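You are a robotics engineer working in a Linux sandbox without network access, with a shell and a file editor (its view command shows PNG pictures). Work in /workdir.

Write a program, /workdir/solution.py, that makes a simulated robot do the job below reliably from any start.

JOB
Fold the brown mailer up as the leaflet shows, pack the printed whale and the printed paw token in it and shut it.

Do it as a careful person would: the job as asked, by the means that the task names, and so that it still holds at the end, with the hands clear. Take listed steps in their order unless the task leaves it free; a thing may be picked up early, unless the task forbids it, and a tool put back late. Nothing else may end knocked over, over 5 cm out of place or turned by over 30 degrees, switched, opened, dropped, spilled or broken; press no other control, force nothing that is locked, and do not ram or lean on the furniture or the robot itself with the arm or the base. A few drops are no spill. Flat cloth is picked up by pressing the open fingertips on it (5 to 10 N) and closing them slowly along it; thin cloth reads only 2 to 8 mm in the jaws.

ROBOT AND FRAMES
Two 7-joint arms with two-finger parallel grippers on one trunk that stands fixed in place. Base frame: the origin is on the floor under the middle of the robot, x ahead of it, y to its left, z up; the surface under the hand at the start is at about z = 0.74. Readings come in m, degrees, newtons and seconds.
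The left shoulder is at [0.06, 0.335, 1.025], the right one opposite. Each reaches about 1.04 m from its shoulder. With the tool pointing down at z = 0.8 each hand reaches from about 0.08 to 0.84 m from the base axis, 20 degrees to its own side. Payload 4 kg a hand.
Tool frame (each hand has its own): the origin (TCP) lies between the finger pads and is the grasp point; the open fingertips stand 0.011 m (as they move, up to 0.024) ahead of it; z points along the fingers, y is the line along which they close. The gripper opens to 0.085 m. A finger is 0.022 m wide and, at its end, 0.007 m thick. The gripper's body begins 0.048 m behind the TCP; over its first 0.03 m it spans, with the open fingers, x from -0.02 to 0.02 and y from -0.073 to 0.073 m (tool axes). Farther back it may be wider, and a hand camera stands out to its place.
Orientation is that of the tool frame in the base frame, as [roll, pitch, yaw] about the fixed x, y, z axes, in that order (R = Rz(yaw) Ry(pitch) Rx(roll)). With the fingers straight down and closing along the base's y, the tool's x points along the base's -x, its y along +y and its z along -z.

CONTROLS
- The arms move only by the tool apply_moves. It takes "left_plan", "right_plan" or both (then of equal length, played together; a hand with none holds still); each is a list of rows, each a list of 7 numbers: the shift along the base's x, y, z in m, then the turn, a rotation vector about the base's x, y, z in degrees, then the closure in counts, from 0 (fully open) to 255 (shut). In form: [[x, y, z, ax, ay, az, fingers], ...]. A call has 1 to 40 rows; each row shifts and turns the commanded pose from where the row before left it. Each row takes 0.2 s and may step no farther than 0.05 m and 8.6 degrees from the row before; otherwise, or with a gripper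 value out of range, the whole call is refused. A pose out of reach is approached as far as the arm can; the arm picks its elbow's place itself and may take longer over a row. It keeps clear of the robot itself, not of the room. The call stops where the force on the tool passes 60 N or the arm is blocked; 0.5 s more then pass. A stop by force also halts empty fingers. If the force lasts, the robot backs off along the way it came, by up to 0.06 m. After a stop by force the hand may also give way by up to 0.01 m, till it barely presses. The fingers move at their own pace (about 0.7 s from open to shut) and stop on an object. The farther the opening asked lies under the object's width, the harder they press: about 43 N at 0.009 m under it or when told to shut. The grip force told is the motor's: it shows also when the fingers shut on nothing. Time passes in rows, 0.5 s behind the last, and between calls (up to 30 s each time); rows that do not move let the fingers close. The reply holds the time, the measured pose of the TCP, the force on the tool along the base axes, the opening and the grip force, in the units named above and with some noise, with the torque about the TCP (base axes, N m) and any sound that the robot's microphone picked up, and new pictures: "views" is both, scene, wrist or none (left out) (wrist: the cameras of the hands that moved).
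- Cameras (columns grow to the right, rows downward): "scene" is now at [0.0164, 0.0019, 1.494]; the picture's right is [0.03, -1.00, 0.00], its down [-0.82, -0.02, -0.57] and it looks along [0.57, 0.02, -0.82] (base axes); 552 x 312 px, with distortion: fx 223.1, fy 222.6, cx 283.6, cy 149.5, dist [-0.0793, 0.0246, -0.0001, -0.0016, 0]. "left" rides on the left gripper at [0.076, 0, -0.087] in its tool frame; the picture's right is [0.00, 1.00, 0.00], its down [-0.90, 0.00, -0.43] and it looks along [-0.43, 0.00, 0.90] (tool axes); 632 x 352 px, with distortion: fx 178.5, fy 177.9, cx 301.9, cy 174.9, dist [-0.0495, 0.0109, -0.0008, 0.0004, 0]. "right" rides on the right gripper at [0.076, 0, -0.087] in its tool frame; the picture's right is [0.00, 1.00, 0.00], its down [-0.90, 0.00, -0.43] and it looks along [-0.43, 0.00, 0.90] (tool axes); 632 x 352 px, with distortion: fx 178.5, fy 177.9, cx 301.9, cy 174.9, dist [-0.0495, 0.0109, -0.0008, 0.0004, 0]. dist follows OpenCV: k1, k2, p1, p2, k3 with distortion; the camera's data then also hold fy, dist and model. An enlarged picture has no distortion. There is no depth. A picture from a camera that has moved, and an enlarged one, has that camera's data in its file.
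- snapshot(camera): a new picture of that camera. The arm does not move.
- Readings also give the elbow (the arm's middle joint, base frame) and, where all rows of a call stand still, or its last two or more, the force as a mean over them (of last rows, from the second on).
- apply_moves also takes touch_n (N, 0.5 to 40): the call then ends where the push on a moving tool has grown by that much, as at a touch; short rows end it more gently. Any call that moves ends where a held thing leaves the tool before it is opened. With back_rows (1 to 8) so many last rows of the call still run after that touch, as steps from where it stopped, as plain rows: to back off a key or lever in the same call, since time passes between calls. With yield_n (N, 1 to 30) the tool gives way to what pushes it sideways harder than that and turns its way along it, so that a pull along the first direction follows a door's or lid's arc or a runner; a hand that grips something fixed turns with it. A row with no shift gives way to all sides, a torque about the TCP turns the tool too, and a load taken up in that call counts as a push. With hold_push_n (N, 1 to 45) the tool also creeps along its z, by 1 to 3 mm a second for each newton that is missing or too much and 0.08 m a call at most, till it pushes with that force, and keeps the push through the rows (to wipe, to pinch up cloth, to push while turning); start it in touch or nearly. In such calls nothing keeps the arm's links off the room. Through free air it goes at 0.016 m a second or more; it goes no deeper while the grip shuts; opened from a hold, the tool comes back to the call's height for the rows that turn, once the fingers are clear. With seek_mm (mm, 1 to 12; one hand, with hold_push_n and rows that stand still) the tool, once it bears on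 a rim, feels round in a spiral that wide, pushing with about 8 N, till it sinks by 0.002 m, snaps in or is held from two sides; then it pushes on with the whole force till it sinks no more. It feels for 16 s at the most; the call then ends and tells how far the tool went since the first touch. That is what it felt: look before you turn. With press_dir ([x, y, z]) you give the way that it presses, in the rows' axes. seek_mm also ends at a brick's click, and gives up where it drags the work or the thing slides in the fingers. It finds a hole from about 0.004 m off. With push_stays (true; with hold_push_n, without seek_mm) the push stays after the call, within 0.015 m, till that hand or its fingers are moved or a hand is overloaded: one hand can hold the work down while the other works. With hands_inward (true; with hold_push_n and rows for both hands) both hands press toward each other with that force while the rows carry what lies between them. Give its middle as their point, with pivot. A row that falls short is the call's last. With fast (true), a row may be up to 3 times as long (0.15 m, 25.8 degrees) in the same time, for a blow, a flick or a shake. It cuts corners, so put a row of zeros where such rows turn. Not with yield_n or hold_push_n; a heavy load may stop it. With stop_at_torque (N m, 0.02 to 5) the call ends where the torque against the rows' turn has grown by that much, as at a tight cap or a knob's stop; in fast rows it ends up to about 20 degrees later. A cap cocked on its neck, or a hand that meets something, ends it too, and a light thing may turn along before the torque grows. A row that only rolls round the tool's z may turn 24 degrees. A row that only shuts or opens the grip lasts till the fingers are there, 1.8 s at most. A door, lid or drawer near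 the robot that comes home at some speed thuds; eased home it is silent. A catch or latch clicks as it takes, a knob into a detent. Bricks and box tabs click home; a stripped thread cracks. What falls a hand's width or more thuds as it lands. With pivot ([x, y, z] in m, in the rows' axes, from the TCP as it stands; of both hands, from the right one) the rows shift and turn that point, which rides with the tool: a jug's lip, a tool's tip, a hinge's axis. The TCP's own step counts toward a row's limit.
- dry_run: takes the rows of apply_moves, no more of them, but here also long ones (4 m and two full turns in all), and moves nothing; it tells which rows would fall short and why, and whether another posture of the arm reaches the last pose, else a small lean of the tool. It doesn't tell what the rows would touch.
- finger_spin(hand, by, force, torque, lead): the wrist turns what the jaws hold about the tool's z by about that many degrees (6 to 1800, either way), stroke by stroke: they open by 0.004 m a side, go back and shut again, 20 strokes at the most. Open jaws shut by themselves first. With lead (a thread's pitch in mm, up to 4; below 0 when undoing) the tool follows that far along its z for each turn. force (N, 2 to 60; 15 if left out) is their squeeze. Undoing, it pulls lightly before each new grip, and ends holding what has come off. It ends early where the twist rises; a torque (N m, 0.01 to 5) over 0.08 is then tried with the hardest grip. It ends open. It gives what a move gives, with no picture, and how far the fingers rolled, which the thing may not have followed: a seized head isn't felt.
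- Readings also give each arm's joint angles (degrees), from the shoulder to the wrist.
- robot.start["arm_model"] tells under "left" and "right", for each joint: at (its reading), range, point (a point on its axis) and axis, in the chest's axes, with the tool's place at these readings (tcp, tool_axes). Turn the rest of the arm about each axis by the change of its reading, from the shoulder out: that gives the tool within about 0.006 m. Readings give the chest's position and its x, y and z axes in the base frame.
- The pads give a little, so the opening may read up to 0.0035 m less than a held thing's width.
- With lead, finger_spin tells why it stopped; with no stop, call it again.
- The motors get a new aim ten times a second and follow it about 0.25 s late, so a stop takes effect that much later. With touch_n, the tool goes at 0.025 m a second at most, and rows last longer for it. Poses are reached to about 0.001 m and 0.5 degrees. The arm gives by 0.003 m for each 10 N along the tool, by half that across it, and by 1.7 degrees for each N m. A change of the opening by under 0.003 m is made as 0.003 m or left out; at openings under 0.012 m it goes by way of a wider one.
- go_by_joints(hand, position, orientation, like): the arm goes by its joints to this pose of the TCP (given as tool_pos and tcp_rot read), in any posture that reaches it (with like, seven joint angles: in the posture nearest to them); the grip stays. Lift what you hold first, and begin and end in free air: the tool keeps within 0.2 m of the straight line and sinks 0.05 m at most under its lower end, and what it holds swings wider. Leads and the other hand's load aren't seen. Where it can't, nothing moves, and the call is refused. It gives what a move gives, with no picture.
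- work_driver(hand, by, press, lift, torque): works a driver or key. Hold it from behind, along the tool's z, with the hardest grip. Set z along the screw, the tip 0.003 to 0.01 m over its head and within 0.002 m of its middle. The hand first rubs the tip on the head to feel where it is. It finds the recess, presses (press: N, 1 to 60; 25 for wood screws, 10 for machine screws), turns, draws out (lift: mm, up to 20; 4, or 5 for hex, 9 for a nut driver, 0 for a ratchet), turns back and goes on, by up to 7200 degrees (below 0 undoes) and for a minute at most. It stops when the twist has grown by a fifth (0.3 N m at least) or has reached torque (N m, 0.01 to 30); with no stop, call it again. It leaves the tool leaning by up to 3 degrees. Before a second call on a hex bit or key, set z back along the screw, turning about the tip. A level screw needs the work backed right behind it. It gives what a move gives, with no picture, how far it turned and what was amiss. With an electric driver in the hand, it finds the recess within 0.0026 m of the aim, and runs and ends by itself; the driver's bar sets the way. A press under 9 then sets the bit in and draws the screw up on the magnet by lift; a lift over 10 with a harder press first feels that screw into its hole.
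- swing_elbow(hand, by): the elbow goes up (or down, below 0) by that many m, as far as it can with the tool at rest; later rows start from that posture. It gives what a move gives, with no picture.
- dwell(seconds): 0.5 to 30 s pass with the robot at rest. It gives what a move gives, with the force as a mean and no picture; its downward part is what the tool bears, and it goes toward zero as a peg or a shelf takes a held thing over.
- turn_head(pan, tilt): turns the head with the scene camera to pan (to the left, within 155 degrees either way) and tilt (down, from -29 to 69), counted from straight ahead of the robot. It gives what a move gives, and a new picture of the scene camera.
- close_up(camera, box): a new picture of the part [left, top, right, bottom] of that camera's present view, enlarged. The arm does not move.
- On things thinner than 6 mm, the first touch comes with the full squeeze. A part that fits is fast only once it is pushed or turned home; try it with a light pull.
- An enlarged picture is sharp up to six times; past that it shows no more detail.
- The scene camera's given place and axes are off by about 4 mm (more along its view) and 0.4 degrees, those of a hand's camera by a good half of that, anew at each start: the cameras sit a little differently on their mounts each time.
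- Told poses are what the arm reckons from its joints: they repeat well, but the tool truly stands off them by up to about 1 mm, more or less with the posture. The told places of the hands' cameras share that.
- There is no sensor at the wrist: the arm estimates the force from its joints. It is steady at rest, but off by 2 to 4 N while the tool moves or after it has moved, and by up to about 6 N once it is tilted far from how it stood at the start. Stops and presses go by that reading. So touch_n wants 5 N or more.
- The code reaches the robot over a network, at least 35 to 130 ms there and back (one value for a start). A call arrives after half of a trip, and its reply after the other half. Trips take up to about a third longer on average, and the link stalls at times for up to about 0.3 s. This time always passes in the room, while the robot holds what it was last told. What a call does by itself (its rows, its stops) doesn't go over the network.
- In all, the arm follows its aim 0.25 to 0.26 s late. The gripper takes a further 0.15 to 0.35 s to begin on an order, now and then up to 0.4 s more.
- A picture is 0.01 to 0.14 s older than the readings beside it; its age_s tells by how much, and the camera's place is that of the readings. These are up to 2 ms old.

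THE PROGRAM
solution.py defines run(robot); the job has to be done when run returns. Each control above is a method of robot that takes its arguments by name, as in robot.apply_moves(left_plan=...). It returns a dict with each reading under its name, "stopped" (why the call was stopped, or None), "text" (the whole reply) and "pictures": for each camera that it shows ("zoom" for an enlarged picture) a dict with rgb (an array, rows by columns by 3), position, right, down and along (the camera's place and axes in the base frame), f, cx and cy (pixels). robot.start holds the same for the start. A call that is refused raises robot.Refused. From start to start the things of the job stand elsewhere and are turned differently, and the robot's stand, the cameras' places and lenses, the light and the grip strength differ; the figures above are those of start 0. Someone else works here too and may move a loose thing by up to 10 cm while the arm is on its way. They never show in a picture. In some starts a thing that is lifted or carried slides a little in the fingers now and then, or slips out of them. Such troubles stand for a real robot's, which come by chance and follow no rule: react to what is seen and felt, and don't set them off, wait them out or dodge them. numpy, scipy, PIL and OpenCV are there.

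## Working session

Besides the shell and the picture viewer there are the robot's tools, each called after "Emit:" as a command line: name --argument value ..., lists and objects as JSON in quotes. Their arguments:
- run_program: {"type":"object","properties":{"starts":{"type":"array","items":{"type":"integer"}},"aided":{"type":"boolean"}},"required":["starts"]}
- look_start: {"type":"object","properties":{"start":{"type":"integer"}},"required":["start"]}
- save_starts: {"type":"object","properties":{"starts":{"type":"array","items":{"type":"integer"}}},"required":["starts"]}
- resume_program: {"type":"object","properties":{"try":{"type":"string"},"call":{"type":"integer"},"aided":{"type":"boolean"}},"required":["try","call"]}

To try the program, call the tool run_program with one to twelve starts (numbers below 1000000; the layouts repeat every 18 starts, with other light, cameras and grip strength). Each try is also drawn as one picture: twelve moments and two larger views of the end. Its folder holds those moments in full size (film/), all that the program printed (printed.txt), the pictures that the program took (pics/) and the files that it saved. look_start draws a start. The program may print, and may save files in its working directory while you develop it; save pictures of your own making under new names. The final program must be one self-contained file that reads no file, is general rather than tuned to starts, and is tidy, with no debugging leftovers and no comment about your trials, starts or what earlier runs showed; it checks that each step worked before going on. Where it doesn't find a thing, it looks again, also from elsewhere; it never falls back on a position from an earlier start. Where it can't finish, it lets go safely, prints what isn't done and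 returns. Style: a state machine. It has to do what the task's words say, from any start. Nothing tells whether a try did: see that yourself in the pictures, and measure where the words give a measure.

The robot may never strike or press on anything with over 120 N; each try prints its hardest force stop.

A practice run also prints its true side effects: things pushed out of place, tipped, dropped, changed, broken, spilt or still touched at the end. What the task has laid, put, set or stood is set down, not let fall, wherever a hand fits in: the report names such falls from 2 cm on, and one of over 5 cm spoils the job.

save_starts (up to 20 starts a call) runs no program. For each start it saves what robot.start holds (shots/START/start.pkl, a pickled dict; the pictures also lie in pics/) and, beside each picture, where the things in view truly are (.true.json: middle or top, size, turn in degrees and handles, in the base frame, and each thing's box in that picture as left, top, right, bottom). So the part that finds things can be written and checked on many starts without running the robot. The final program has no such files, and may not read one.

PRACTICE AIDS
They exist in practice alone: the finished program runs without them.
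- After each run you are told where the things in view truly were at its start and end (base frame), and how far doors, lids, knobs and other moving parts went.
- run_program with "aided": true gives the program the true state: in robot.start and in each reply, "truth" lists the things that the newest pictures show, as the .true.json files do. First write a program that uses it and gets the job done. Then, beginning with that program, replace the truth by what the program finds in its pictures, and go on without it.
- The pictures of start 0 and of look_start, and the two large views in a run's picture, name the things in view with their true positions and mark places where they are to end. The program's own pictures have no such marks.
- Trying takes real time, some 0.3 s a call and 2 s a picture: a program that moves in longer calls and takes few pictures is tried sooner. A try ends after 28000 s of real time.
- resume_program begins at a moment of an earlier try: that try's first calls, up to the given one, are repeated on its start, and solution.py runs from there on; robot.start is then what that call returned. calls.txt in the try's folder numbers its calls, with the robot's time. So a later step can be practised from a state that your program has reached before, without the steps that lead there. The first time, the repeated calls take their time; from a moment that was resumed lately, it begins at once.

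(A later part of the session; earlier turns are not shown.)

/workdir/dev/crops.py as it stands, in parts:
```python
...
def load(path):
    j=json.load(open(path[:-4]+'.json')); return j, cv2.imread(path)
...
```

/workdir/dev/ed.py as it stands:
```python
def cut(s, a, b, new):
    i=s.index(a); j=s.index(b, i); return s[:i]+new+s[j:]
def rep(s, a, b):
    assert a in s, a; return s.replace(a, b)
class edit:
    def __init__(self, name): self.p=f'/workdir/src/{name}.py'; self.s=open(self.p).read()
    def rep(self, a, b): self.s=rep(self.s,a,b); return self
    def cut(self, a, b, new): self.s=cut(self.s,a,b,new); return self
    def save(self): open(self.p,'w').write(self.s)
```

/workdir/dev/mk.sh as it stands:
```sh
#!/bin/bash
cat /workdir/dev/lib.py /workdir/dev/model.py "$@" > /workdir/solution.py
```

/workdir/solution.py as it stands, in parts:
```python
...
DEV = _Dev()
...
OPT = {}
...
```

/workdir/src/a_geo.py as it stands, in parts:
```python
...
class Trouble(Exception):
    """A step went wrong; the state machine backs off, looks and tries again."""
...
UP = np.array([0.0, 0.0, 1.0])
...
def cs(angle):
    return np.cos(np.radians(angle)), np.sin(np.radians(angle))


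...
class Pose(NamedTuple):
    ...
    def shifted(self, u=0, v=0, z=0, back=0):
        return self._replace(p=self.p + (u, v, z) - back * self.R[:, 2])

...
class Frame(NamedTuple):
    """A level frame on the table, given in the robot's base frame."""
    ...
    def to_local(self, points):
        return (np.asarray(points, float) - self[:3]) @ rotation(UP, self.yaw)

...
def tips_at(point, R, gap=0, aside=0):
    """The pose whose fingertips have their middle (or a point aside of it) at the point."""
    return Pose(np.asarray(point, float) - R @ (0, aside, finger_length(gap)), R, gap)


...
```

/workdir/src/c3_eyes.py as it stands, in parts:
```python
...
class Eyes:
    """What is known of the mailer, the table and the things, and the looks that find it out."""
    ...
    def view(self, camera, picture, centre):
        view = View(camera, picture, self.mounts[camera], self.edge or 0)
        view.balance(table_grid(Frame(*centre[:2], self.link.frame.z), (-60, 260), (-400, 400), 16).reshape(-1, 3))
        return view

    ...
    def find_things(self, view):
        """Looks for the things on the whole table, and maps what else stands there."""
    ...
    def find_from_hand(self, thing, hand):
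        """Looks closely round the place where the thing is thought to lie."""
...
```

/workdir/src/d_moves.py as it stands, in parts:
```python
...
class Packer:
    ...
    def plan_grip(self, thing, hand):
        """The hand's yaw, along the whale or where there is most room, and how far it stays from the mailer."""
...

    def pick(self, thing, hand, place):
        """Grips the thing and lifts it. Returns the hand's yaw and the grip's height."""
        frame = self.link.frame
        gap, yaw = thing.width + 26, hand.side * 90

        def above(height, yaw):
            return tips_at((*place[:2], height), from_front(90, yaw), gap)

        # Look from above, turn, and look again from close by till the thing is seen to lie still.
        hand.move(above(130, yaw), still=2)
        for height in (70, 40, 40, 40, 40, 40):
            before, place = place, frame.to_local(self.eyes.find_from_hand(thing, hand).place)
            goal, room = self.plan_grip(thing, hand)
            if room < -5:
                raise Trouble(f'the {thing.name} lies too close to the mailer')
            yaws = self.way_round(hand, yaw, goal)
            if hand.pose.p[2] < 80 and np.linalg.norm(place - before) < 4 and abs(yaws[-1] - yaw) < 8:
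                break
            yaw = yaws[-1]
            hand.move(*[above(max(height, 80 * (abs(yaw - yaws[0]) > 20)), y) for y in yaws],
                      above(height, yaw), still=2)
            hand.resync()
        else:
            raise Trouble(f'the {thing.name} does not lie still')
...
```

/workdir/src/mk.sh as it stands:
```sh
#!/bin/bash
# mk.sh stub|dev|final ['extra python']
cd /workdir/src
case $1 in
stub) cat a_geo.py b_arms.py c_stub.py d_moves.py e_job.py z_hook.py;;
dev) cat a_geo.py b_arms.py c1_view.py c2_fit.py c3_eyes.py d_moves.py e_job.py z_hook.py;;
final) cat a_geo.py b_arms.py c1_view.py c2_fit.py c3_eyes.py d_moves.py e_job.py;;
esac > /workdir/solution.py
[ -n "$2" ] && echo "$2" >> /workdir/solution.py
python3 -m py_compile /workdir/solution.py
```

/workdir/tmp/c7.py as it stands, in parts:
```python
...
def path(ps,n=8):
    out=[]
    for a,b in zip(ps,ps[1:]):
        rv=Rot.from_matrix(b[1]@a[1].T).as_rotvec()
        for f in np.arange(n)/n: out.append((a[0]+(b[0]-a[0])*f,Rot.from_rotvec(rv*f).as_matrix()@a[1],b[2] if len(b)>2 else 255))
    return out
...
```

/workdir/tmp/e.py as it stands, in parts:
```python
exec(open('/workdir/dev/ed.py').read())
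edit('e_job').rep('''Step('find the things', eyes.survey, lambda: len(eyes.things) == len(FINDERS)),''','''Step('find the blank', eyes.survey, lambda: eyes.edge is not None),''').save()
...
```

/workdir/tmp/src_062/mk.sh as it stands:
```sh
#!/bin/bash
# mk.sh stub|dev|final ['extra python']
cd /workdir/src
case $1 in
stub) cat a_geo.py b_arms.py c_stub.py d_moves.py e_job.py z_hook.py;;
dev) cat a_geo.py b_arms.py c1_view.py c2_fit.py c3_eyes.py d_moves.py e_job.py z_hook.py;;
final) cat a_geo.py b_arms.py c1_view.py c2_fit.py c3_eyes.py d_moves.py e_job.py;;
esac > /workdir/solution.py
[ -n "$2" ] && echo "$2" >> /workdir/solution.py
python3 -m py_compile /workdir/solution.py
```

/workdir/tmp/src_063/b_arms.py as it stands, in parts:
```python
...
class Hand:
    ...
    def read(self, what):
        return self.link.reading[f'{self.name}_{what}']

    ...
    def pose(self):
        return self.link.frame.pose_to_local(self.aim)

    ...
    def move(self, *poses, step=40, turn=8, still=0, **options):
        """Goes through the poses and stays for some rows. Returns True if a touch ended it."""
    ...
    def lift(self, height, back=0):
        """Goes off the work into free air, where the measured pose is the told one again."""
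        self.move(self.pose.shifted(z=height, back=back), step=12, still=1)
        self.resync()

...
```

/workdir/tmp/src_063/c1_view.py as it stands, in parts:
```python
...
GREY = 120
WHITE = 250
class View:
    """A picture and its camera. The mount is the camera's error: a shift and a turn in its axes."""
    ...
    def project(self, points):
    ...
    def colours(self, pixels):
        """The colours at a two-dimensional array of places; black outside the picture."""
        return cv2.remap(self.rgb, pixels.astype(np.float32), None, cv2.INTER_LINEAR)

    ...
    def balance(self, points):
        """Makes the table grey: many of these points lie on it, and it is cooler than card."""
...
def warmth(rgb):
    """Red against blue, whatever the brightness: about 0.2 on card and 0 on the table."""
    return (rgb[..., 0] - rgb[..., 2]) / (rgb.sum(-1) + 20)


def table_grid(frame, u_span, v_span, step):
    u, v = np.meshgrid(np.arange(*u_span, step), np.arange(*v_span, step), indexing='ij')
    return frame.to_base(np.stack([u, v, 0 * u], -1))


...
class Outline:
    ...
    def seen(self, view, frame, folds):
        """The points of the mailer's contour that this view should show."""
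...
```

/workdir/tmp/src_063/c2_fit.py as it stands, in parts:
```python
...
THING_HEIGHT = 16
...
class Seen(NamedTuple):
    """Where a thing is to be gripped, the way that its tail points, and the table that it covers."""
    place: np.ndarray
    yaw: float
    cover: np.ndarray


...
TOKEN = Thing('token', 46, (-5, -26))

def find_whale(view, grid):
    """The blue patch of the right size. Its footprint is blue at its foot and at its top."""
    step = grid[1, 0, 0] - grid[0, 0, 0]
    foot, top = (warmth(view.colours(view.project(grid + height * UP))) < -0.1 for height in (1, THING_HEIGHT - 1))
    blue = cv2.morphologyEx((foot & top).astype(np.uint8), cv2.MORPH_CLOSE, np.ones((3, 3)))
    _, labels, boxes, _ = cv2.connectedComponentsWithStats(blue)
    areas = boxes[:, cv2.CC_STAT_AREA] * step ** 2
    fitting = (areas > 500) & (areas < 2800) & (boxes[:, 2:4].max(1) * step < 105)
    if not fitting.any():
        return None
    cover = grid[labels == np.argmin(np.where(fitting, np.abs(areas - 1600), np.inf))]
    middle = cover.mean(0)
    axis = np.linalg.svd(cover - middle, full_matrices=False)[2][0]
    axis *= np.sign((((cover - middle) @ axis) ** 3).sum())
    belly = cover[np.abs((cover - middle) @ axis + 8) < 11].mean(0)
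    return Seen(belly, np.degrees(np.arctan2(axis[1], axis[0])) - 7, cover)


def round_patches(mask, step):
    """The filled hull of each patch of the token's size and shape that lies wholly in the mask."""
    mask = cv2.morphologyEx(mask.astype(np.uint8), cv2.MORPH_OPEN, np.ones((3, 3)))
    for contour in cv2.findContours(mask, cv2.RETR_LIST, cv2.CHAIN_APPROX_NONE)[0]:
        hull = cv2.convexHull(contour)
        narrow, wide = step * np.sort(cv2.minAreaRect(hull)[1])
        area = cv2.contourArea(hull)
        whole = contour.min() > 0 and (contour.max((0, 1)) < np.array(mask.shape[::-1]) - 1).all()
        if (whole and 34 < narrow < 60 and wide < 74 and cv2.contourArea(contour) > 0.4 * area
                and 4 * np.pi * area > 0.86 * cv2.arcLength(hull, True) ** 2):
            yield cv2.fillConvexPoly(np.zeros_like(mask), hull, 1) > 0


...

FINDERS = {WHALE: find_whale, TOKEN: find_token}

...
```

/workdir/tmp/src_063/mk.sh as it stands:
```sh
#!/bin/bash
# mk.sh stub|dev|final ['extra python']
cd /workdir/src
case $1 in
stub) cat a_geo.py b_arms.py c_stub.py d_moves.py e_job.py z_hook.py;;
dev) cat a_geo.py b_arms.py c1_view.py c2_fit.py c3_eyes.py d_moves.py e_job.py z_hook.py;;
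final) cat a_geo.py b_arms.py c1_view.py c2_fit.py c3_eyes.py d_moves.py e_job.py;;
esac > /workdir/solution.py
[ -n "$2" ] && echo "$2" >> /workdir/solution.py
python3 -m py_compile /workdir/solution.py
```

```bash
cd /workdir; python3 - <<'E'
exec(open('dev/ed.py').read())
e=edit('c2_fit')
e.rep('''    """Where a thing is to be gripped, the way that its tail points, and the table that it covers."""
    place: np.ndarray
    yaw: float
    cover: np.ndarray
''','''    """Where a thing is to be gripped, the way that its length points, and the table that it covers."""
    place: np.ndarray
    yaw: float
    cover: np.ndarray
    on_edge: bool = False
''')
e.rep('''def find_whale(view, grid):''','''def long_axis(cover):
    return np.linalg.svd(cover - cover.mean(0), full_matrices=False)[2][0]


def heading(axis):
    return np.degrees(np.arctan2(axis[1], axis[0]))


def find_whale(view, grid):''')
e.rep('''    middle = cover.mean(0)
    axis = np.linalg.svd(cover - middle, full_matrices=False)[2][0]
''','''    middle, axis = cover.mean(0), long_axis(cover)
''')
e.rep("np.degrees(np.arctan2(axis[1], axis[0])) - 7, cover)","heading(axis) - 7, cover)")
e.cut('def round_patches(','FINDERS = ','''def token_patches(mask, step, on_edge):
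    """The filled hull of each patch of the token's size and shape that lies wholly in the mask."""
    mask = cv2.morphologyEx(mask.astype(np.uint8), cv2.MORPH_OPEN, np.ones((3, 3)))
    for contour in cv2.findContours(mask, cv2.RETR_LIST, cv2.CHAIN_APPROX_NONE)[0]:
        hull = cv2.convexHull(contour)
        narrow, wide = step * np.sort(cv2.minAreaRect(hull)[1])
        area = cv2.contourArea(hull)
        whole = contour.min() > 0 and (contour.max((0, 1)) < np.array(mask.shape[::-1]) - 1).all()
        if on_edge:
            fitting = 12 < narrow < 46 and 42 < wide < 74 and cv2.contourArea(contour) > 0.7 * area
        else:
            fitting = (34 < narrow < 60 and wide < 74 and cv2.contourArea(contour) > 0.4 * area
                       and 4 * np.pi * area > 0.86 * cv2.arcLength(hull, True) ** 2)
        if whole and fitting:
            yield cv2.fillConvexPoly(np.zeros_like(mask), hull, 1) > 0


def find_token(view, grid):
    """The round patch that is redder than card. On the table warmth outlines it, next to card redness."""
    step = grid[1, 0, 0] - grid[0, 0, 0]
    for on_edge, height, margin in ((False, THING_HEIGHT, 0.13), (True, TOKEN.width, 0.2)):
        rgb = view.colours(view.project(grid + height / 2 * UP))
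        warm, red = warmth(rgb), (rgb[..., 0] - 2 * rgb[..., 1] + rgb[..., 2]) / (rgb.sum(-1) + 20)
        unburnt = rgb[..., 0] * view.exposure[0] < WHITE
        for least_warmth, least_red in ((0.09, -1), (0.14, 0), (0.14, 0.1), (0.14, 0.16), (0.14, 0.22)):
            for patch in token_patches((warm > least_warmth) & (red > least_red * warm), step, on_edge):
                if warm[patch].mean() > 0.11 and (red - margin * warm)[patch & unburnt].sum() >= 0:
                    cover = grid[patch]
                    return Seen(cover.mean(0), heading(long_axis(cover)), cover, on_edge)
    return None


''').save()
e=edit('d_moves')
e.rep('''    def pick(self, thing, hand, place):''','''    def topple(self, hand, seen):
        """Nudges a token that stands on its edge over, away from the mailer and the table's edge."""
        frame = self.link.frame
        across = np.array([*cs(seen.yaw - frame.yaw + 90), 0])
        across *= np.sign(across @ (1, hand.side, 0))
        centre = tips_at(frame.to_local(seen.place) + 32 * UP, hand.pose.R)
        before = centre.shifted(*(-38 * across))
        hand.move(before.shifted(z=45), still=4)
        hand.move(before, centre.shifted(*(10 * across)), step=5, still=2)
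        hand.lift(50)

    def pick(self, thing, hand, place):''')
e.rep('''            before, place = place, frame.to_local(self.eyes.find_from_hand(thing, hand).place)
            goal, room = self.plan_grip(thing, hand)
            if room < -5:
                raise Trouble(f'the {thing.name} lies too close to the mailer')
''','''            seen = self.eyes.find_from_hand(thing, hand)
            before, place = place, frame.to_local(seen.place)
            goal, room = self.plan_grip(thing, hand)
            if room < -5:
                raise Trouble(f'the {thing.name} lies too close to the mailer')
            if seen.on_edge:
                self.topple(hand, seen)
                raise Trouble(f'the {thing.name} stood on its edge')
''').save()
E
src/mk.sh final; cat > dev/tok.py <<'E'
import pickle, glob, sys, numpy as np, cv2, collections
sys.path.insert(0,'/workdir'); import solution as S
def one(d):
    out=[]; C=collections.Counter()
    try: P=pickle.load(open(d+'/pics.pkl','rb'))
    except Exception: return out,C
    for i,r in enumerate(P):
        if r['tag']!='overview' and not (i>=3 and 'creases' in P[i-3] and r['cam']=='scene'): continue
        if not r.get('edge') or 'printed paw token' not in r['T'] or 'brown mailer' not in r['T']: continue
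        if not (r['step'][:4] in ('pack','crea','shut') or 'wing' in r['step'] or i%3==0): continue
        m=r['T']['brown mailer']
        class L: frame=S.Frame(m['centre'][0]*1000,m['centre'][1]*1000,740,m['yaw']+90); reading={'pictures':{}}
        e=S.Eyes(L,{}); e.edge=r['edge']; e.folds={**r['belief'],**r['folds']}; e.mounts['scene']=r['mount']
        e.find_things(e.view('scene',{**r['pic'],'rgb':cv2.imdecode(r['pic']['rgb'],1)},r['centre']))
        t=np.array(r['T']['printed paw token']['centre'])*1000; inside=(np.abs(L.frame.to_local(t)[:2])<(50,80)).all(); s=e.things.get(S.TOKEN)
        k=('in' if inside else 'out', 'none' if not s else ('edge' if s.on_edge else 'flat')+('' if np.linalg.norm((s.place-t)[:2])<10 else ' WRONG'))
        C[k]+=1
        if k not in (('in','none'),('out','flat')): out.append(f"{d[-11:]} #{r['n']} {r['step'][:16]} {k} {None if not s else s.place[:2].round()} true {t.round()}")
    return out,C
from multiprocessing import Pool
with Pool(2) as p: R=p.map(one,sorted(glob.glob('/workdir/runs/05[89]_start*')+glob.glob('/workdir/runs/06[014]_start*')))
print(sum((c for _,c in R),collections.Counter())); print('\n'.join([l for o,_ in R for l in o][:25]))
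E
OMP_NUM_THREADS=1 timeout 560 python3 dev/tok.py
python3 - <<'E'
import sys,json,cv2,numpy as np
sys.path.insert(0,'/workdir'); import solution as S
for n in '284_zoom 286_right 288_right 311_right'.split():
    p='/workdir/runs/065_start103/pics/'+n; j=json.load(open(p+'.json')); j['rgb']=cv2.imread(p+'.png')[...,::-1]
    v=S.View('x',j,np.zeros(6)); F=S.Frame(493,-381,740); v.balance(S.table_grid(F,(-60,260),(-400,400),16).reshape(-1,3))
    s=S.find_token(v,S.table_grid(F,(-150,150),(-150,150),1)); print(n, s and (s.place.round(),round(s.yaw),s.on_edge))
E
```

```text
Counter({('out', 'flat'): 127, ('in', 'none'): 112, ('in', 'edge WRONG'): 1})
058_start18 #294 fold the left wi ('in', 'edge WRONG') [619. 452.] true [469. -73. 751.]
284_zoom (array([ 497., -391.,  740.]), -16, False)
286_right (array([ 495., -389.,  740.]), 17, False)
288_right (array([ 499., -380.,  740.]), 13, True)
311_right (array([ 498., -380.,  740.]), 13, True)
```

```bash
cd /workdir; python3 - <<'E'
import pickle,sys,cv2,numpy as np
sys.path.insert(0,'/workdir'); import solution as S
P=pickle.load(open('runs/058_start18/pics.pkl','rb')); r=[r for r in P if r['n']==294][0]
im=cv2.imdecode(r['pic']['rgb'],1); v=S.View('scene',{**r['pic'],'rgb':im},r['mount']); c=v.project(np.array([619,452,763.])).astype(int)
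im=np.ascontiguousarray(im[...,::-1]); cv2.circle(im,tuple(map(int,c)),16,(0,255,255),1)
cv2.imwrite('tmp/a.png',cv2.resize(im[max(0,c[1]-60):c[1]+60,max(0,c[0]-100):c[0]+100],None,fx=2.5,fy=2.5))
E
```

```text
(no output)
```

View /workdir/tmp/a.png

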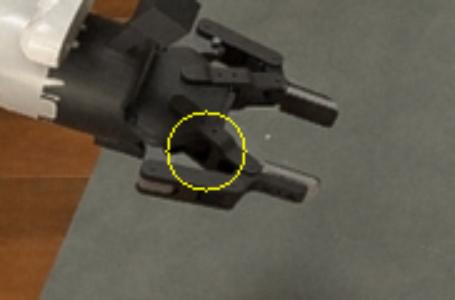

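```bash
cd /workdir; python3 - <<'E'
exec(open('dev/ed.py').read())
edit('c2_fit').rep('''                if warm[patch].mean() > 0.11 and (red - margin * warm)[patch & unburnt].sum() >= 0:
''','''                lit = rgb[patch, 0].mean() > GREY / 2
                if lit and warm[patch].mean() > 0.11 and (red - margin * warm)[patch & unburnt].sum() >= 0:
''').save()
E
src/mk.sh final; OMP_NUM_THREADS=1 timeout 500 python3 dev/tok.py
src/mk.sh dev "resumed(12, 13, folds=TRAY); OPT.update(truth=0, print=0)"
```

```text
Counter({('out', 'flat'): 127, ('in', 'none'): 113})
```

Emit:
resume_program --try "065_start103" --call 246 --aided true

```text
start 103: the program ran to its end; ended at 574 s after 43 calls; force stops 0; side effects: none; picture: runs/069_start103/film.png
truly, at the start (base frame, m): brown mailer middle [0.482, -0.009, 0.741], turned -82.0 degrees; printed whale middle [0.564, 0.2, 0.748], turned 80.0 degrees; brown mailer inside top [0.486, -0.008, 0.743], turned -82.0 degrees; printed paw token middle [0.497, -0.409, 0.748], turned -71.0 degrees; brown mailer right inner wall middle [0.506, -0.185, 0.741], turned to -0.0 degrees (shut 90.0, open 0.0); brown mailer left back ear middle [0.544, 0.102, 0.741], turned to 0.0 degrees (shut 90.0, open 0.0); brown mailer left wall top middle [0.461, 0.136, 0.741], turned to -0.0 degrees (shut 90.0, open 0.0); brown mailer left inner wall middle [0.457, 0.168, 0.741], turned to -0.0 degrees (shut 90.0, open 0.0); brown mailer left outer wall middle [0.466, 0.103, 0.741], turned to -0.0 degrees (shut 90.0, open 0.0); brown mailer right wall top middle [0.502, -0.153, 0.741], turned to -0.0 degrees (shut 90.0, open 0.0); brown mailer left lid wing middle [0.622, 0.105, 0.741], turned to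 0.0 degrees (shut 90.0, open 0.0); brown mailer right outer wall middle [0.497, -0.12, 0.741], turned to -0.0 degrees (shut 90.0, open 0.0); brown mailer left front ear middle [0.391, 0.081, 0.741], turned to -0.0 degrees (shut 90.0, open 0.0); brown mailer back wall middle [0.559, 0.002, 0.741], turned to -0.0 degrees (shut 90.0, open 0.0); brown mailer right back ear middle [0.572, -0.098, 0.741], turned to 0.0 degrees (shut 90.0, open 0.0); brown mailer right front ear middle [0.419, -0.119, 0.741], turned to -0.0 degrees (shut 90.0, open 0.0)
truly, at the end (base frame, m): brown mailer middle [0.474, -0.062, 0.741], turned -87.0 degrees; printed whale middle [0.477, -0.027, 0.751], turned 5.0 degrees; brown mailer inside top [0.478, -0.062, 0.743], turned -87.0 degrees; printed paw token middle [0.47, -0.095, 0.751], turned -70.0 degrees; brown mailer left lid wing middle [0.519, 0.033, 0.848], turned to 0.2 degrees (shut 90.0, open 0.0); brown mailer right lid wing middle [0.528, -0.153, 0.848], turned to 0.1 degrees (shut 90.0, open 0.0); brown mailer right wall top middle [0.477, -0.142, 0.8], turned to 94.2 degrees (shut 90.0, open 0.0); brown mailer left wall top middle [0.47, 0.018, 0.8], turned to 94.1 degrees (shut 90.0, open 0.0); brown mailer right outer wall middle [0.478, -0.146, 0.771], turned to 89.5 degrees (shut 90.0, open 0.0); brown mailer left outer wall middle [0.47, 0.021, 0.771], turned to 89.5 degrees (shut 90.0, open 0.0); brown mailer right inner wall middle [0.477, -0.139, 0.771], turned to 85.1 degrees (shut 90.0, open 0.0); brown mailer left inner wall middle [0.47, 0.014, 0.771], turned to 85.2 degrees (shut 90.0, open 0.0); brown mailer tuck flap middle [0.523, -0.06, 0.921], turned to 1.0 degrees (shut 90.0, open 0.0); brown mailer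 lid middle [0.523, -0.06, 0.848], turned to 0.4 degrees (shut 90.0, open 0.0); brown mailer front wall middle [0.425, -0.065, 0.771], turned to 90.1 degrees (shut 90.0, open 0.0); brown mailer back wall middle [0.523, -0.06, 0.771], turned to 89.4 degrees (shut 90.0, open 0.0)
truly, parts that move: brown mailer right inner wall turns from 90 (shut) to 0 (open) degrees: -0 at the start, -0 to 109.3 on the way, 85.1 at the end; brown mailer left back ear turns from 90 (shut) to 0 (open) degrees: 0 at the start, 0 to 89.4 on the way, 89.4 at the end; brown mailer left wall top turns from 90 (shut) to 0 (open) degrees: -0 at the start, -0 to 94.1 on the way, 94.1 at the end; brown mailer left inner wall turns from 90 (shut) to 0 (open) degrees: -0 at the start, -0 to 85.2 on the way, 85.2 at the end; brown mailer left outer wall turns from 90 (shut) to 0 (open) degrees: -0 at the start, -0 to 89.5 on the way, 89.5 at the end; brown mailer right wall top turns from 90 (shut) to 0 (open) degrees: -0 at the start, -0 to 98.9 on the way, 94.2 at the end; brown mailer left lid wing turns from 90 (shut) to 0 (open) degrees: 0 at the start, 0 to 0.2 on the way, 0.2 at the end; brown mailer right outer wall turns from 90 (shut) to 0 (open) degrees: -0 at the start, -0 to 90.5 on the way, 89.5 at the end
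pack the token: the token stood on its edge
The mailer is folded, packed and shut.
real 66s
```

```bash
cd /workdir; src/mk.sh final; rm -rf tmp/src_069; cp -r src tmp/src_069; awk 'length>120{print FNR": "length}' solution.py; grep -c "truth\|DEV\|OPT" solution.py; md5sum solution.py
```

```text
0
f48dfe9f41ac10508314b7693e55091d  solution.py
```

Emit:
run_program --starts '[112,113,114,115,116,117,118,119,120,121]'

```text
start 112: the program ran to its end; ended at 775 s after 346 calls; force stops 0; side effects: none; picture: runs/070_start112/film.png
truly, at the start (base frame, m): brown mailer middle [0.532, -0.009, 0.741], turned -118.0 degrees; printed whale middle [0.585, 0.298, 0.748], turned -93.0 degrees; brown mailer inside top [0.535, -0.011, 0.743], turned -118.0 degrees; printed paw token middle [0.574, -0.309, 0.748], turned -113.0 degrees; brown mailer right inner wall middle [0.449, -0.166, 0.741], turned to -0.0 degrees (shut 90.0, open 0.0); brown mailer right wall top middle [0.464, -0.138, 0.741], turned to -0.0 degrees (shut 90.0, open 0.0); brown mailer right back ear middle [0.553, -0.134, 0.741], turned to 0.0 degrees (shut 90.0, open 0.0); brown mailer right outer wall middle [0.479, -0.109, 0.741], turned to -0.0 degrees (shut 90.0, open 0.0); brown mailer right lid wing middle [0.625, -0.164, 0.741], turned to 0.0 degrees (shut 90.0, open 0.0); brown mailer right front ear middle [0.416, -0.062, 0.741], turned to -0.0 degrees (shut 90.0, open 0.0); brown mailer back wall middle [0.601, -0.045, 0.741], turned to -0.0 degrees (shut 90.0, open 0.0); brown mailer lid middle [0.669, -0.081, 0.741], turned to -0.0 degrees (shut 90.0, open 0.0); brown mailer left front ear middle [0.511, 0.117, 0.741], turned to -0.0 degrees (shut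 90.0, open 0.0); brown mailer front wall middle [0.463, 0.028, 0.741], turned to 0.0 degrees (shut 90.0, open 0.0); brown mailer tuck flap middle [0.734, -0.115, 0.741], turned to -0.0 degrees (shut 90.0, open 0.0); brown mailer left outer wall middle [0.584, 0.091, 0.741], turned to -0.0 degrees (shut 90.0, open 0.0)
truly, at the end (base frame, m): brown mailer middle [0.473, -0.015, 0.741], turned -88.0 degrees; printed whale middle [0.471, 0.016, 0.751], turned 6.0 degrees; brown mailer inside top [0.477, -0.015, 0.743], turned -88.0 degrees; printed paw token middle [0.469, -0.048, 0.751], turned -116.0 degrees; brown mailer right wall top middle [0.476, -0.096, 0.8], turned to 94.3 degrees (shut 90.0, open 0.0); brown mailer left wall top middle [0.471, 0.065, 0.8], turned to 93.9 degrees (shut 90.0, open 0.0); brown mailer right outer wall middle [0.476, -0.099, 0.771], turned to 89.6 degrees (shut 90.0, open 0.0); brown mailer left outer wall middle [0.471, 0.068, 0.771], turned to 89.5 degrees (shut 90.0, open 0.0); brown mailer right inner wall middle [0.476, -0.092, 0.771], turned to 85.0 degrees (shut 90.0, open 0.0); brown mailer left inner wall middle [0.471, 0.061, 0.771], turned to 85.4 degrees (shut 90.0, open 0.0); brown mailer left lid wing middle [0.473, 0.055, 0.777], turned to 94.5 degrees (shut 90.0, open 0.0); shipping box middle [0.759, -0.334, 0.77], turned -43.0 degrees; brown mailer lid middle [0.474, -0.015, 0.798], turned to 91.4 degrees (shut 90.0, open 0.0); brown mailer tuck flap middle [0.427, -0.017, 0.77], turned to 88.1 degrees (shut 90.0, open 0.0); brown mailer front wall middle [0.424, -0.017, 0.771], turned to 89.3 degrees (shut 90.0, open 0.0); brown mailer back wall middle [0.522, -0.014, 0.771], turned to 91.1 degrees (shut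 90.0, open 0.0)
truly, parts that move: brown mailer right inner wall turns from 90 (shut) to 0 (open) degrees: -0 at the start, -0 to 102.8 on the way, 85 at the end; brown mailer right wall top turns from 90 (shut) to 0 (open) degrees: -0 at the start, -0.4 to 98.9 on the way, 94.3 at the end; brown mailer right back ear turns from 90 (shut) to 0 (open) degrees: 0 at the start, -27.8 to 156.7 on the way, 89.4 at the end; brown mailer right outer wall turns from 90 (shut) to 0 (open) degrees: -0 at the start, -0 to 90.5 on the way, 89.6 at the end; brown mailer right lid wing turns from 90 (shut) to 0 (open) degrees: 0 at the start, -1.2 to 161.8 on the way, 95.3 at the end; brown mailer right front ear turns from 90 (shut) to 0 (open) degrees: -0 at the start, -14.4 to 160.7 on the way, 89.4 at the end; brown mailer back wall turns from 90 (shut) to 0 (open) degrees: -0 at the start, -0.1 to 148.1 on the way, 91.1 at the end; brown mailer lid turns from 90 (shut) to 0 (open) degrees: -0 at the start, -5.5 to 91.5 on the way, 91.4 at the end
The mailer is folded, packed and shut.

start 113: the program ran to its end; ended at 759 s after 337 calls; force stops 0; side effects: none; picture: runs/070_start113/film.png
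truly, at the start (base frame, m): brown mailer middle [0.555, 0.061, 0.741], turned -88.0 degrees; printed whale middle [0.66, 0.322, 0.748], turned 96.0 degrees; brown mailer inside top [0.559, 0.062, 0.743], turned -88.0 degrees; printed paw token middle [0.63, -0.258, 0.748], turned -68.0 degrees; brown mailer left inner wall middle [0.548, 0.239, 0.741], turned to -0.0 degrees (shut 90.0, open 0.0); brown mailer left wall top middle [0.549, 0.207, 0.741], turned to -0.0 degrees (shut 90.0, open 0.0); brown mailer left front ear middle [0.474, 0.159, 0.741], turned to -0.0 degrees (shut 90.0, open 0.0); brown mailer left outer wall middle [0.551, 0.174, 0.741], turned to -0.0 degrees (shut 90.0, open 0.0); brown mailer right front ear middle [0.483, -0.043, 0.741], turned to -0.0 degrees (shut 90.0, open 0.0); brown mailer right inner wall middle [0.563, -0.116, 0.741], turned to -0.0 degrees (shut 90.0, open 0.0); brown mailer right wall top middle [0.561, -0.084, 0.741], turned to -0.0 degrees (shut 90.0, open 0.0); brown mailer right outer wall middle [0.56, -0.052, 0.741], turned to -0.0 degrees (shut 90.0, open 0.0); brown mailer left back ear middle [0.628, 0.166, 0.741], turned to 0.0 degrees (shut 90.0, open 0.0); brown mailer front wall middle [0.477, 0.058, 0.741], turned to 0.0 degrees (shut 90.0, open 0.0); brown mailer right back ear middle [0.637, -0.037, 0.741], turned to 0.0 degrees (shut 90.0, open 0.0); brown mailer left lid wing middle [0.707, 0.161, 0.741], turned to 0.0 degrees (shut 90.0, open 0.0)
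truly, at the end (base frame, m): brown mailer middle [0.522, -0.003, 0.741], turned -89.0 degrees; printed whale middle [0.523, 0.031, 0.751], turned 4.0 degrees; brown mailer inside top [0.526, -0.003, 0.743], turned -89.0 degrees; printed paw token middle [0.517, -0.034, 0.751], turned -71.0 degrees; brown mailer right wall top middle [0.523, -0.083, 0.8], turned to 94.2 degrees (shut 90.0, open 0.0); brown mailer left wall top middle [0.521, 0.077, 0.8], turned to 93.8 degrees (shut 90.0, open 0.0); brown mailer right outer wall middle [0.524, -0.086, 0.771], turned to 89.6 degrees (shut 90.0, open 0.0); brown mailer left outer wall middle [0.521, 0.081, 0.771], turned to 89.5 degrees (shut 90.0, open 0.0); brown mailer right inner wall middle [0.523, -0.079, 0.771], turned to 85.1 degrees (shut 90.0, open 0.0); brown mailer right lid wing middle [0.525, -0.073, 0.777], turned to 94.4 degrees (shut 90.0, open 0.0); brown mailer left inner wall middle [0.521, 0.074, 0.771], turned to 85.5 degrees (shut 90.0, open 0.0); brown mailer left lid wing middle [0.522, 0.068, 0.777], turned to 93.6 degrees (shut 90.0, open 0.0); brown mailer lid middle [0.522, -0.003, 0.798], turned to 91.4 degrees (shut 90.0, open 0.0); brown mailer tuck flap middle [0.476, -0.004, 0.77], turned to 88.1 degrees (shut 90.0, open 0.0); brown mailer front wall middle [0.473, -0.004, 0.771], turned to 89.3 degrees (shut 90.0, open 0.0); brown mailer back wall middle [0.57, -0.002, 0.771], turned to 91.1 degrees (shut 90.0, open 0.0)
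truly, parts that move: brown mailer left inner wall turns from 90 (shut) to 0 (open) degrees: -0 at the start, -0 to 109.7 on the way, 85.5 at the end; brown mailer left wall top turns from 90 (shut) to 0 (open) degrees: -0 at the start, -0 to 97.4 on the way, 93.8 at the end; brown mailer left front ear turns from 90 (shut) to 0 (open) degrees: -0 at the start, -10.8 to 157.3 on the way, 89.4 at the end; brown mailer left outer wall turns from 90 (shut) to 0 (open) degrees: -0 at the start, -0 to 90.5 on the way, 89.5 at the end; brown mailer right front ear turns from 90 (shut) to 0 (open) degrees: -0 at the start, -10.8 to 162.3 on the way, 89.4 at the end; brown mailer right inner wall turns from 90 (shut) to 0 (open) degrees: -0 at the start, -0 to 99.9 on the way, 85.1 at the end; brown mailer right wall top turns from 90 (shut) to 0 (open) degrees: -0 at the start, -0.5 to 98.9 on the way, 94.2 at the end; brown mailer right outer wall turns from 90 (shut) to 0 (open) degrees: -0 at the start, -0 to 90.5 on the way, 89.6 at the end
The mailer is folded, packed and shut.

start 114: the program ran to its end; ended at 748 s after 336 calls; force stops 0; side effects: none; picture: runs/070_start114/film.png
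truly, at the start (base frame, m): brown mailer middle [0.475, 0.03, 0.741], turned -73.0 degrees; printed whale middle [0.55, 0.263, 0.748], turned -52.0 degrees; brown mailer inside top [0.479, 0.032, 0.743], turned -73.0 degrees; printed paw token middle [0.511, -0.257, 0.748], turned -104.0 degrees; brown mailer right inner wall middle [0.528, -0.14, 0.741], turned to -0.0 degrees (shut 90.0, open 0.0); brown mailer right wall top middle [0.518, -0.109, 0.741], turned to -0.0 degrees (shut 90.0, open 0.0); brown mailer right front ear middle [0.431, -0.089, 0.741], turned to -0.0 degrees (shut 90.0, open 0.0); brown mailer right outer wall middle [0.508, -0.078, 0.741], turned to -0.0 degrees (shut 90.0, open 0.0); brown mailer left back ear middle [0.519, 0.15, 0.741], turned to 0.0 degrees (shut 90.0, open 0.0); brown mailer left wall top middle [0.432, 0.17, 0.741], turned to -0.0 degrees (shut 90.0, open 0.0); brown mailer left inner wall middle [0.422, 0.2, 0.741], turned to -0.0 degrees (shut 90.0, open 0.0); brown mailer left outer wall middle [0.442, 0.138, 0.741], turned to -0.0 degrees (shut 90.0, open 0.0); brown mailer left lid wing middle [0.596, 0.166, 0.741], turned to 0.0 degrees (shut 90.0, open 0.0); brown mailer right back ear middle [0.579, -0.044, 0.741], turned to 0.0 degrees (shut 90.0, open 0.0); brown mailer back wall middle [0.55, 0.054, 0.741], turned to -0.0 degrees (shut 90.0, open 0.0); brown mailer left front ear middle [0.372, 0.104, 0.741], turned to -0.0 degrees (shut 90.0, open 0.0)
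truly, at the end (base frame, m): brown mailer middle [0.482, -0.009, 0.741], turned -90.0 degrees; printed whale middle [0.485, 0.023, 0.751], turned 4.0 degrees; brown mailer inside top [0.486, -0.009, 0.743], turned -90.0 degrees; printed paw token middle [0.477, -0.041, 0.751], turned -109.0 degrees; brown mailer left wall top middle [0.482, 0.071, 0.8], turned to 94.0 degrees (shut 90.0, open 0.0); brown mailer right wall top middle [0.481, -0.09, 0.8], turned to 94.1 degrees (shut 90.0, open 0.0); brown mailer left outer wall middle [0.482, 0.074, 0.771], turned to 89.5 degrees (shut 90.0, open 0.0); brown mailer right outer wall middle [0.481, -0.093, 0.771], turned to 89.5 degrees (shut 90.0, open 0.0); brown mailer left inner wall middle [0.482, 0.067, 0.771], turned to 85.3 degrees (shut 90.0, open 0.0); brown mailer right inner wall middle [0.481, -0.086, 0.771], turned to 85.2 degrees (shut 90.0, open 0.0); brown mailer left lid wing middle [0.483, 0.061, 0.777], turned to 93.0 degrees (shut 90.0, open 0.0); brown mailer right lid wing middle [0.483, -0.081, 0.777], turned to 92.2 degrees (shut 90.0, open 0.0); shipping box middle [0.76, -0.384, 0.77], turned 0.0 degrees; brown mailer lid middle [0.482, -0.009, 0.798], turned to 91.5 degrees (shut 90.0, open 0.0); brown mailer tuck flap middle [0.435, -0.009, 0.77], turned to 88.1 degrees (shut 90.0, open 0.0); brown mailer back wall middle [0.53, -0.01, 0.771], turned to 91.1 degrees (shut 90.0, open 0.0)
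truly, parts that move: brown mailer right inner wall turns from 90 (shut) to 0 (open) degrees: -0 at the start, -0 to 107.9 on the way, 85.2 at the end; brown mailer right wall top turns from 90 (shut) to 0 (open) degrees: -0 at the start, -0.4 to 98.9 on the way, 94.1 at the end; brown mailer right front ear turns from 90 (shut) to 0 (open) degrees: -0 at the start, -13.9 to 159.4 on the way, 89.4 at the end; brown mailer right outer wall turns from 90 (shut) to 0 (open) degrees: -0 at the start, -0 to 90.5 on the way, 89.5 at the end; brown mailer left back ear turns from 90 (shut) to 0 (open) degrees: 0 at the start, -28.6 to 158.7 on the way, 89.4 at the end; brown mailer left wall top turns from 90 (shut) to 0 (open) degrees: -0 at the start, -0 to 98.3 on the way, 94 at the end; brown mailer left inner wall turns from 90 (shut) to 0 (open) degrees: -0 at the start, -0 to 107.8 on the way, 85.3 at the end; brown mailer left outer wall turns from 90 (shut) to 0 (open) degrees: -0 at the start, -0 to 90.5 on the way, 89.5 at the end
The mailer is folded, packed and shut.

start 115: the program ran to its end; ended at 809 s after 378 calls; force stops 0; side effects: none; picture: runs/070_start115/film.png
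truly, at the start (base frame, m): brown mailer middle [0.491, -0.026, 0.741], turned -71.0 degrees; printed whale middle [0.543, 0.299, 0.748], turned 109.0 degrees; brown mailer inside top [0.494, -0.025, 0.743], turned -71.0 degrees; printed paw token middle [0.533, -0.3, 0.748], turned -55.0 degrees; brown mailer left inner wall middle [0.433, 0.142, 0.741], turned to -0.0 degrees (shut 90.0, open 0.0); brown mailer left wall top middle [0.443, 0.112, 0.741], turned to -0.0 degrees (shut 90.0, open 0.0); brown mailer left back ear middle [0.531, 0.095, 0.741], turned to 0.0 degrees (shut 90.0, open 0.0); brown mailer left outer wall middle [0.454, 0.081, 0.741], turned to -0.0 degrees (shut 90.0, open 0.0); brown mailer left lid wing middle [0.607, 0.113, 0.741], turned to 0.0 degrees (shut 90.0, open 0.0); brown mailer left front ear middle [0.385, 0.045, 0.741], turned to -0.0 degrees (shut 90.0, open 0.0); brown mailer back wall middle [0.565, -0.001, 0.741], turned to -0.0 degrees (shut 90.0, open 0.0); brown mailer right inner wall middle [0.548, -0.194, 0.741], turned to -0.0 degrees (shut 90.0, open 0.0); brown mailer lid middle [0.638, 0.024, 0.741], turned to -0.0 degrees (shut 90.0, open 0.0); brown mailer right front ear middle [0.451, -0.147, 0.741], turned to -0.0 degrees (shut 90.0, open 0.0); brown mailer right wall top middle [0.538, -0.164, 0.741], turned to -0.0 degrees (shut 90.0, open 0.0); brown mailer right outer wall middle [0.527, -0.133, 0.741], turned to -0.0 degrees (shut 90.0, open 0.0)
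truly, at the end (base frame, m): brown mailer middle [0.478, -0.041, 0.741], turned -90.0 degrees; printed whale middle [0.483, -0.008, 0.751], turned 3.0 degrees; brown mailer inside top [0.482, -0.041, 0.743], turned -90.0 degrees; printed paw token middle [0.479, -0.078, 0.751], turned 65.0 degrees; brown mailer right wall top middle [0.478, -0.121, 0.8], turned to 94.1 degrees (shut 90.0, open 0.0); brown mailer left wall top middle [0.479, 0.039, 0.8], turned to 94.1 degrees (shut 90.0, open 0.0); brown mailer right outer wall middle [0.478, -0.124, 0.771], turned to 89.5 degrees (shut 90.0, open 0.0); brown mailer left outer wall middle [0.479, 0.043, 0.771], turned to 89.5 degrees (shut 90.0, open 0.0); brown mailer right inner wall middle [0.478, -0.117, 0.771], turned to 85.2 degrees (shut 90.0, open 0.0); brown mailer left inner wall middle [0.479, 0.036, 0.771], turned to 85.2 degrees (shut 90.0, open 0.0); brown mailer right lid wing middle [0.479, -0.111, 0.777], turned to 94.6 degrees (shut 90.0, open 0.0); brown mailer left lid wing middle [0.48, 0.03, 0.777], turned to 93.3 degrees (shut 90.0, open 0.0); shipping box middle [0.754, -0.389, 0.77], turned -138.0 degrees; brown mailer lid middle [0.479, -0.041, 0.798], turned to 91.5 degrees (shut 90.0, open 0.0); brown mailer back wall middle [0.527, -0.041, 0.771], turned to 91.1 degrees (shut 90.0, open 0.0); brown mailer tuck flap middle [0.432, -0.04, 0.77], turned to 88.1 degrees (shut 90.0, open 0.0)
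truly, parts that move: brown mailer left inner wall turns from 90 (shut) to 0 (open) degrees: -0 at the start, -0 to 99.5 on the way, 85.2 at the end; brown mailer left wall top turns from 90 (shut) to 0 (open) degrees: -0 at the start, -0 to 97.9 on the way, 94.1 at the end; brown mailer left back ear turns from 90 (shut) to 0 (open) degrees: 0 at the start, -27.8 to 157.8 on the way, 89.4 at the end; brown mailer left outer wall turns from 90 (shut) to 0 (open) degrees: -0 at the start, -0 to 90.5 on the way, 89.5 at the end; brown mailer left lid wing turns from 90 (shut) to 0 (open) degrees: 0 at the start, 0 to 158.6 on the way, 93.3 at the end; brown mailer left front ear turns from 90 (shut) to 0 (open) degrees: -0 at the start, -17 to 159.2 on the way, 89.4 at the end; brown mailer back wall turns from 90 (shut) to 0 (open) degrees: -0 at the start, -0 to 148.2 on the way, 91.1 at the end; brown mailer right inner wall turns from 90 (shut) to 0 (open) degrees: -0 at the start, -0 to 100.2 on the way, 85.2 at the end
pack the token: the thing slipped out of the right hand
pack the token: the token is not under the hand
The mailer is folded, packed and shut.

start 116: the program ran to its end; ended at 772 s after 346 calls; force stops 0; side effects: none; picture: runs/070_start116/film.png
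truly, at the start (base frame, m): brown mailer middle [0.484, 0.007, 0.741], turned -116.0 degrees; printed whale middle [0.518, 0.287, 0.748], turned -65.0 degrees; brown mailer inside top [0.487, 0.005, 0.743], turned -116.0 degrees; printed paw token middle [0.561, -0.3, 0.748], turned -72.0 degrees; brown mailer right back ear middle [0.508, -0.118, 0.741], turned to 0.0 degrees (shut 90.0, open 0.0); brown mailer right lid wing middle [0.581, -0.146, 0.741], turned to 0.0 degrees (shut 90.0, open 0.0); brown mailer left inner wall middle [0.563, 0.167, 0.741], turned to -0.0 degrees (shut 90.0, open 0.0); brown mailer right wall top middle [0.419, -0.123, 0.741], turned to -0.0 degrees (shut 90.0, open 0.0); brown mailer right outer wall middle [0.433, -0.094, 0.741], turned to -0.0 degrees (shut 90.0, open 0.0); brown mailer right inner wall middle [0.405, -0.152, 0.741], turned to -0.0 degrees (shut 90.0, open 0.0); brown mailer left wall top middle [0.549, 0.138, 0.741], turned to -0.0 degrees (shut 90.0, open 0.0); brown mailer back wall middle [0.554, -0.028, 0.741], turned to -0.0 degrees (shut 90.0, open 0.0); brown mailer lid middle [0.623, -0.062, 0.741], turned to -0.0 degrees (shut 90.0, open 0.0); brown mailer left outer wall middle [0.534, 0.108, 0.741], turned to -0.0 degrees (shut 90.0, open 0.0); brown mailer left front ear middle [0.46, 0.132, 0.741], turned to -0.0 degrees (shut 90.0, open 0.0); brown mailer tuck flap middle [0.688, -0.094, 0.741], turned to -0.0 degrees (shut 90.0, open 0.0)
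truly, at the end (base frame, m): brown mailer middle [0.48, -0.041, 0.741], turned -88.0 degrees; printed whale middle [0.482, -0.007, 0.751], turned 8.0 degrees; brown mailer inside top [0.484, -0.041, 0.743], turned -88.0 degrees; printed paw token middle [0.474, -0.073, 0.751], turned -78.0 degrees; brown mailer right wall top middle [0.482, -0.121, 0.8], turned to 94.1 degrees (shut 90.0, open 0.0); brown mailer left wall top middle [0.477, 0.039, 0.8], turned to 93.9 degrees (shut 90.0, open 0.0); brown mailer right outer wall middle [0.482, -0.124, 0.771], turned to 89.5 degrees (shut 90.0, open 0.0); brown mailer left outer wall middle [0.477, 0.042, 0.771], turned to 89.5 degrees (shut 90.0, open 0.0); brown mailer right inner wall middle [0.482, -0.117, 0.771], turned to 85.1 degrees (shut 90.0, open 0.0); brown mailer left inner wall middle [0.477, 0.035, 0.771], turned to 85.4 degrees (shut 90.0, open 0.0); brown mailer left lid wing middle [0.479, 0.03, 0.777], turned to 93.5 degrees (shut 90.0, open 0.0); shipping box middle [0.744, -0.272, 0.77], turned -132.0 degrees; brown mailer lid middle [0.48, -0.041, 0.798], turned to 91.5 degrees (shut 90.0, open 0.0); brown mailer tuck flap middle [0.433, -0.043, 0.77], turned to 88.1 degrees (shut 90.0, open 0.0); brown mailer back wall middle [0.528, -0.039, 0.771], turned to 91.1 degrees (shut 90.0, open 0.0); brown mailer front wall middle [0.43, -0.043, 0.771], turned to 89.3 degrees (shut 90.0, open 0.0)
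truly, parts that move: brown mailer right back ear turns from 90 (shut) to 0 (open) degrees: 0 at the start, -27.8 to 158.3 on the way, 89.4 at the end; brown mailer right lid wing turns from 90 (shut) to 0 (open) degrees: 0 at the start, -0.8 to 160.5 on the way, 94.2 at the end; brown mailer left inner wall turns from 90 (shut) to 0 (open) degrees: -0 at the start, -0 to 107.7 on the way, 85.4 at the end; brown mailer right wall top turns from 90 (shut) to 0 (open) degrees: -0 at the start, -0.4 to 99 on the way, 94.1 at the end; brown mailer right outer wall turns from 90 (shut) to 0 (open) degrees: -0 at the start, -0 to 90.5 on the way, 89.5 at the end; brown mailer right inner wall turns from 90 (shut) to 0 (open) degrees: -0 at the start, -0 to 107.7 on the way, 85.1 at the end; brown mailer left wall top turns from 90 (shut) to 0 (open) degrees: -0 at the start, -0 to 97.8 on the way, 93.9 at the end; brown mailer back wall turns from 90 (shut) to 0 (open) degrees: -0 at the start, -0.1 to 148.2 on the way, 91.1 at the end
The mailer is folded, packed and shut.

start 117: the program ran to its end; ended at 789 s after 348 calls; force stops 0; side effects: none; picture: runs/070_start117/film.png
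truly, at the start (base frame, m): brown mailer middle [0.476, -0.149, 0.741], turned -66.0 degrees; printed whale middle [0.551, 0.257, 0.748], turned 123.0 degrees; brown mailer inside top [0.479, -0.147, 0.743], turned -66.0 degrees; printed paw token middle [0.509, -0.398, 0.748], turned -86.0 degrees; brown mailer left inner wall middle [0.404, 0.014, 0.741], turned to -0.0 degrees (shut 90.0, open 0.0); brown mailer left wall top middle [0.417, -0.015, 0.741], turned to -0.0 degrees (shut 90.0, open 0.0); brown mailer left outer wall middle [0.43, -0.046, 0.741], turned to -0.0 degrees (shut 90.0, open 0.0); brown mailer left front ear middle [0.364, -0.087, 0.741], turned to -0.0 degrees (shut 90.0, open 0.0); brown mailer left back ear middle [0.505, -0.025, 0.741], turned to 0.0 degrees (shut 90.0, open 0.0); brown mailer right front ear middle [0.446, -0.273, 0.741], turned to -0.0 degrees (shut 90.0, open 0.0); brown mailer left lid wing middle [0.58, -0.001, 0.741], turned to 0.0 degrees (shut 90.0, open 0.0); brown mailer right outer wall middle [0.521, -0.252, 0.741], turned to -0.0 degrees (shut 90.0, open 0.0); brown mailer right wall top middle [0.535, -0.282, 0.741], turned to -0.0 degrees (shut 90.0, open 0.0); brown mailer right inner wall middle [0.547, -0.312, 0.741], turned to -0.0 degrees (shut 90.0, open 0.0); brown mailer front wall middle [0.404, -0.18, 0.741], turned to 0.0 degrees (shut 90.0, open 0.0); brown mailer back wall middle [0.548, -0.117, 0.741], turned to -0.0 degrees (shut 90.0, open 0.0)
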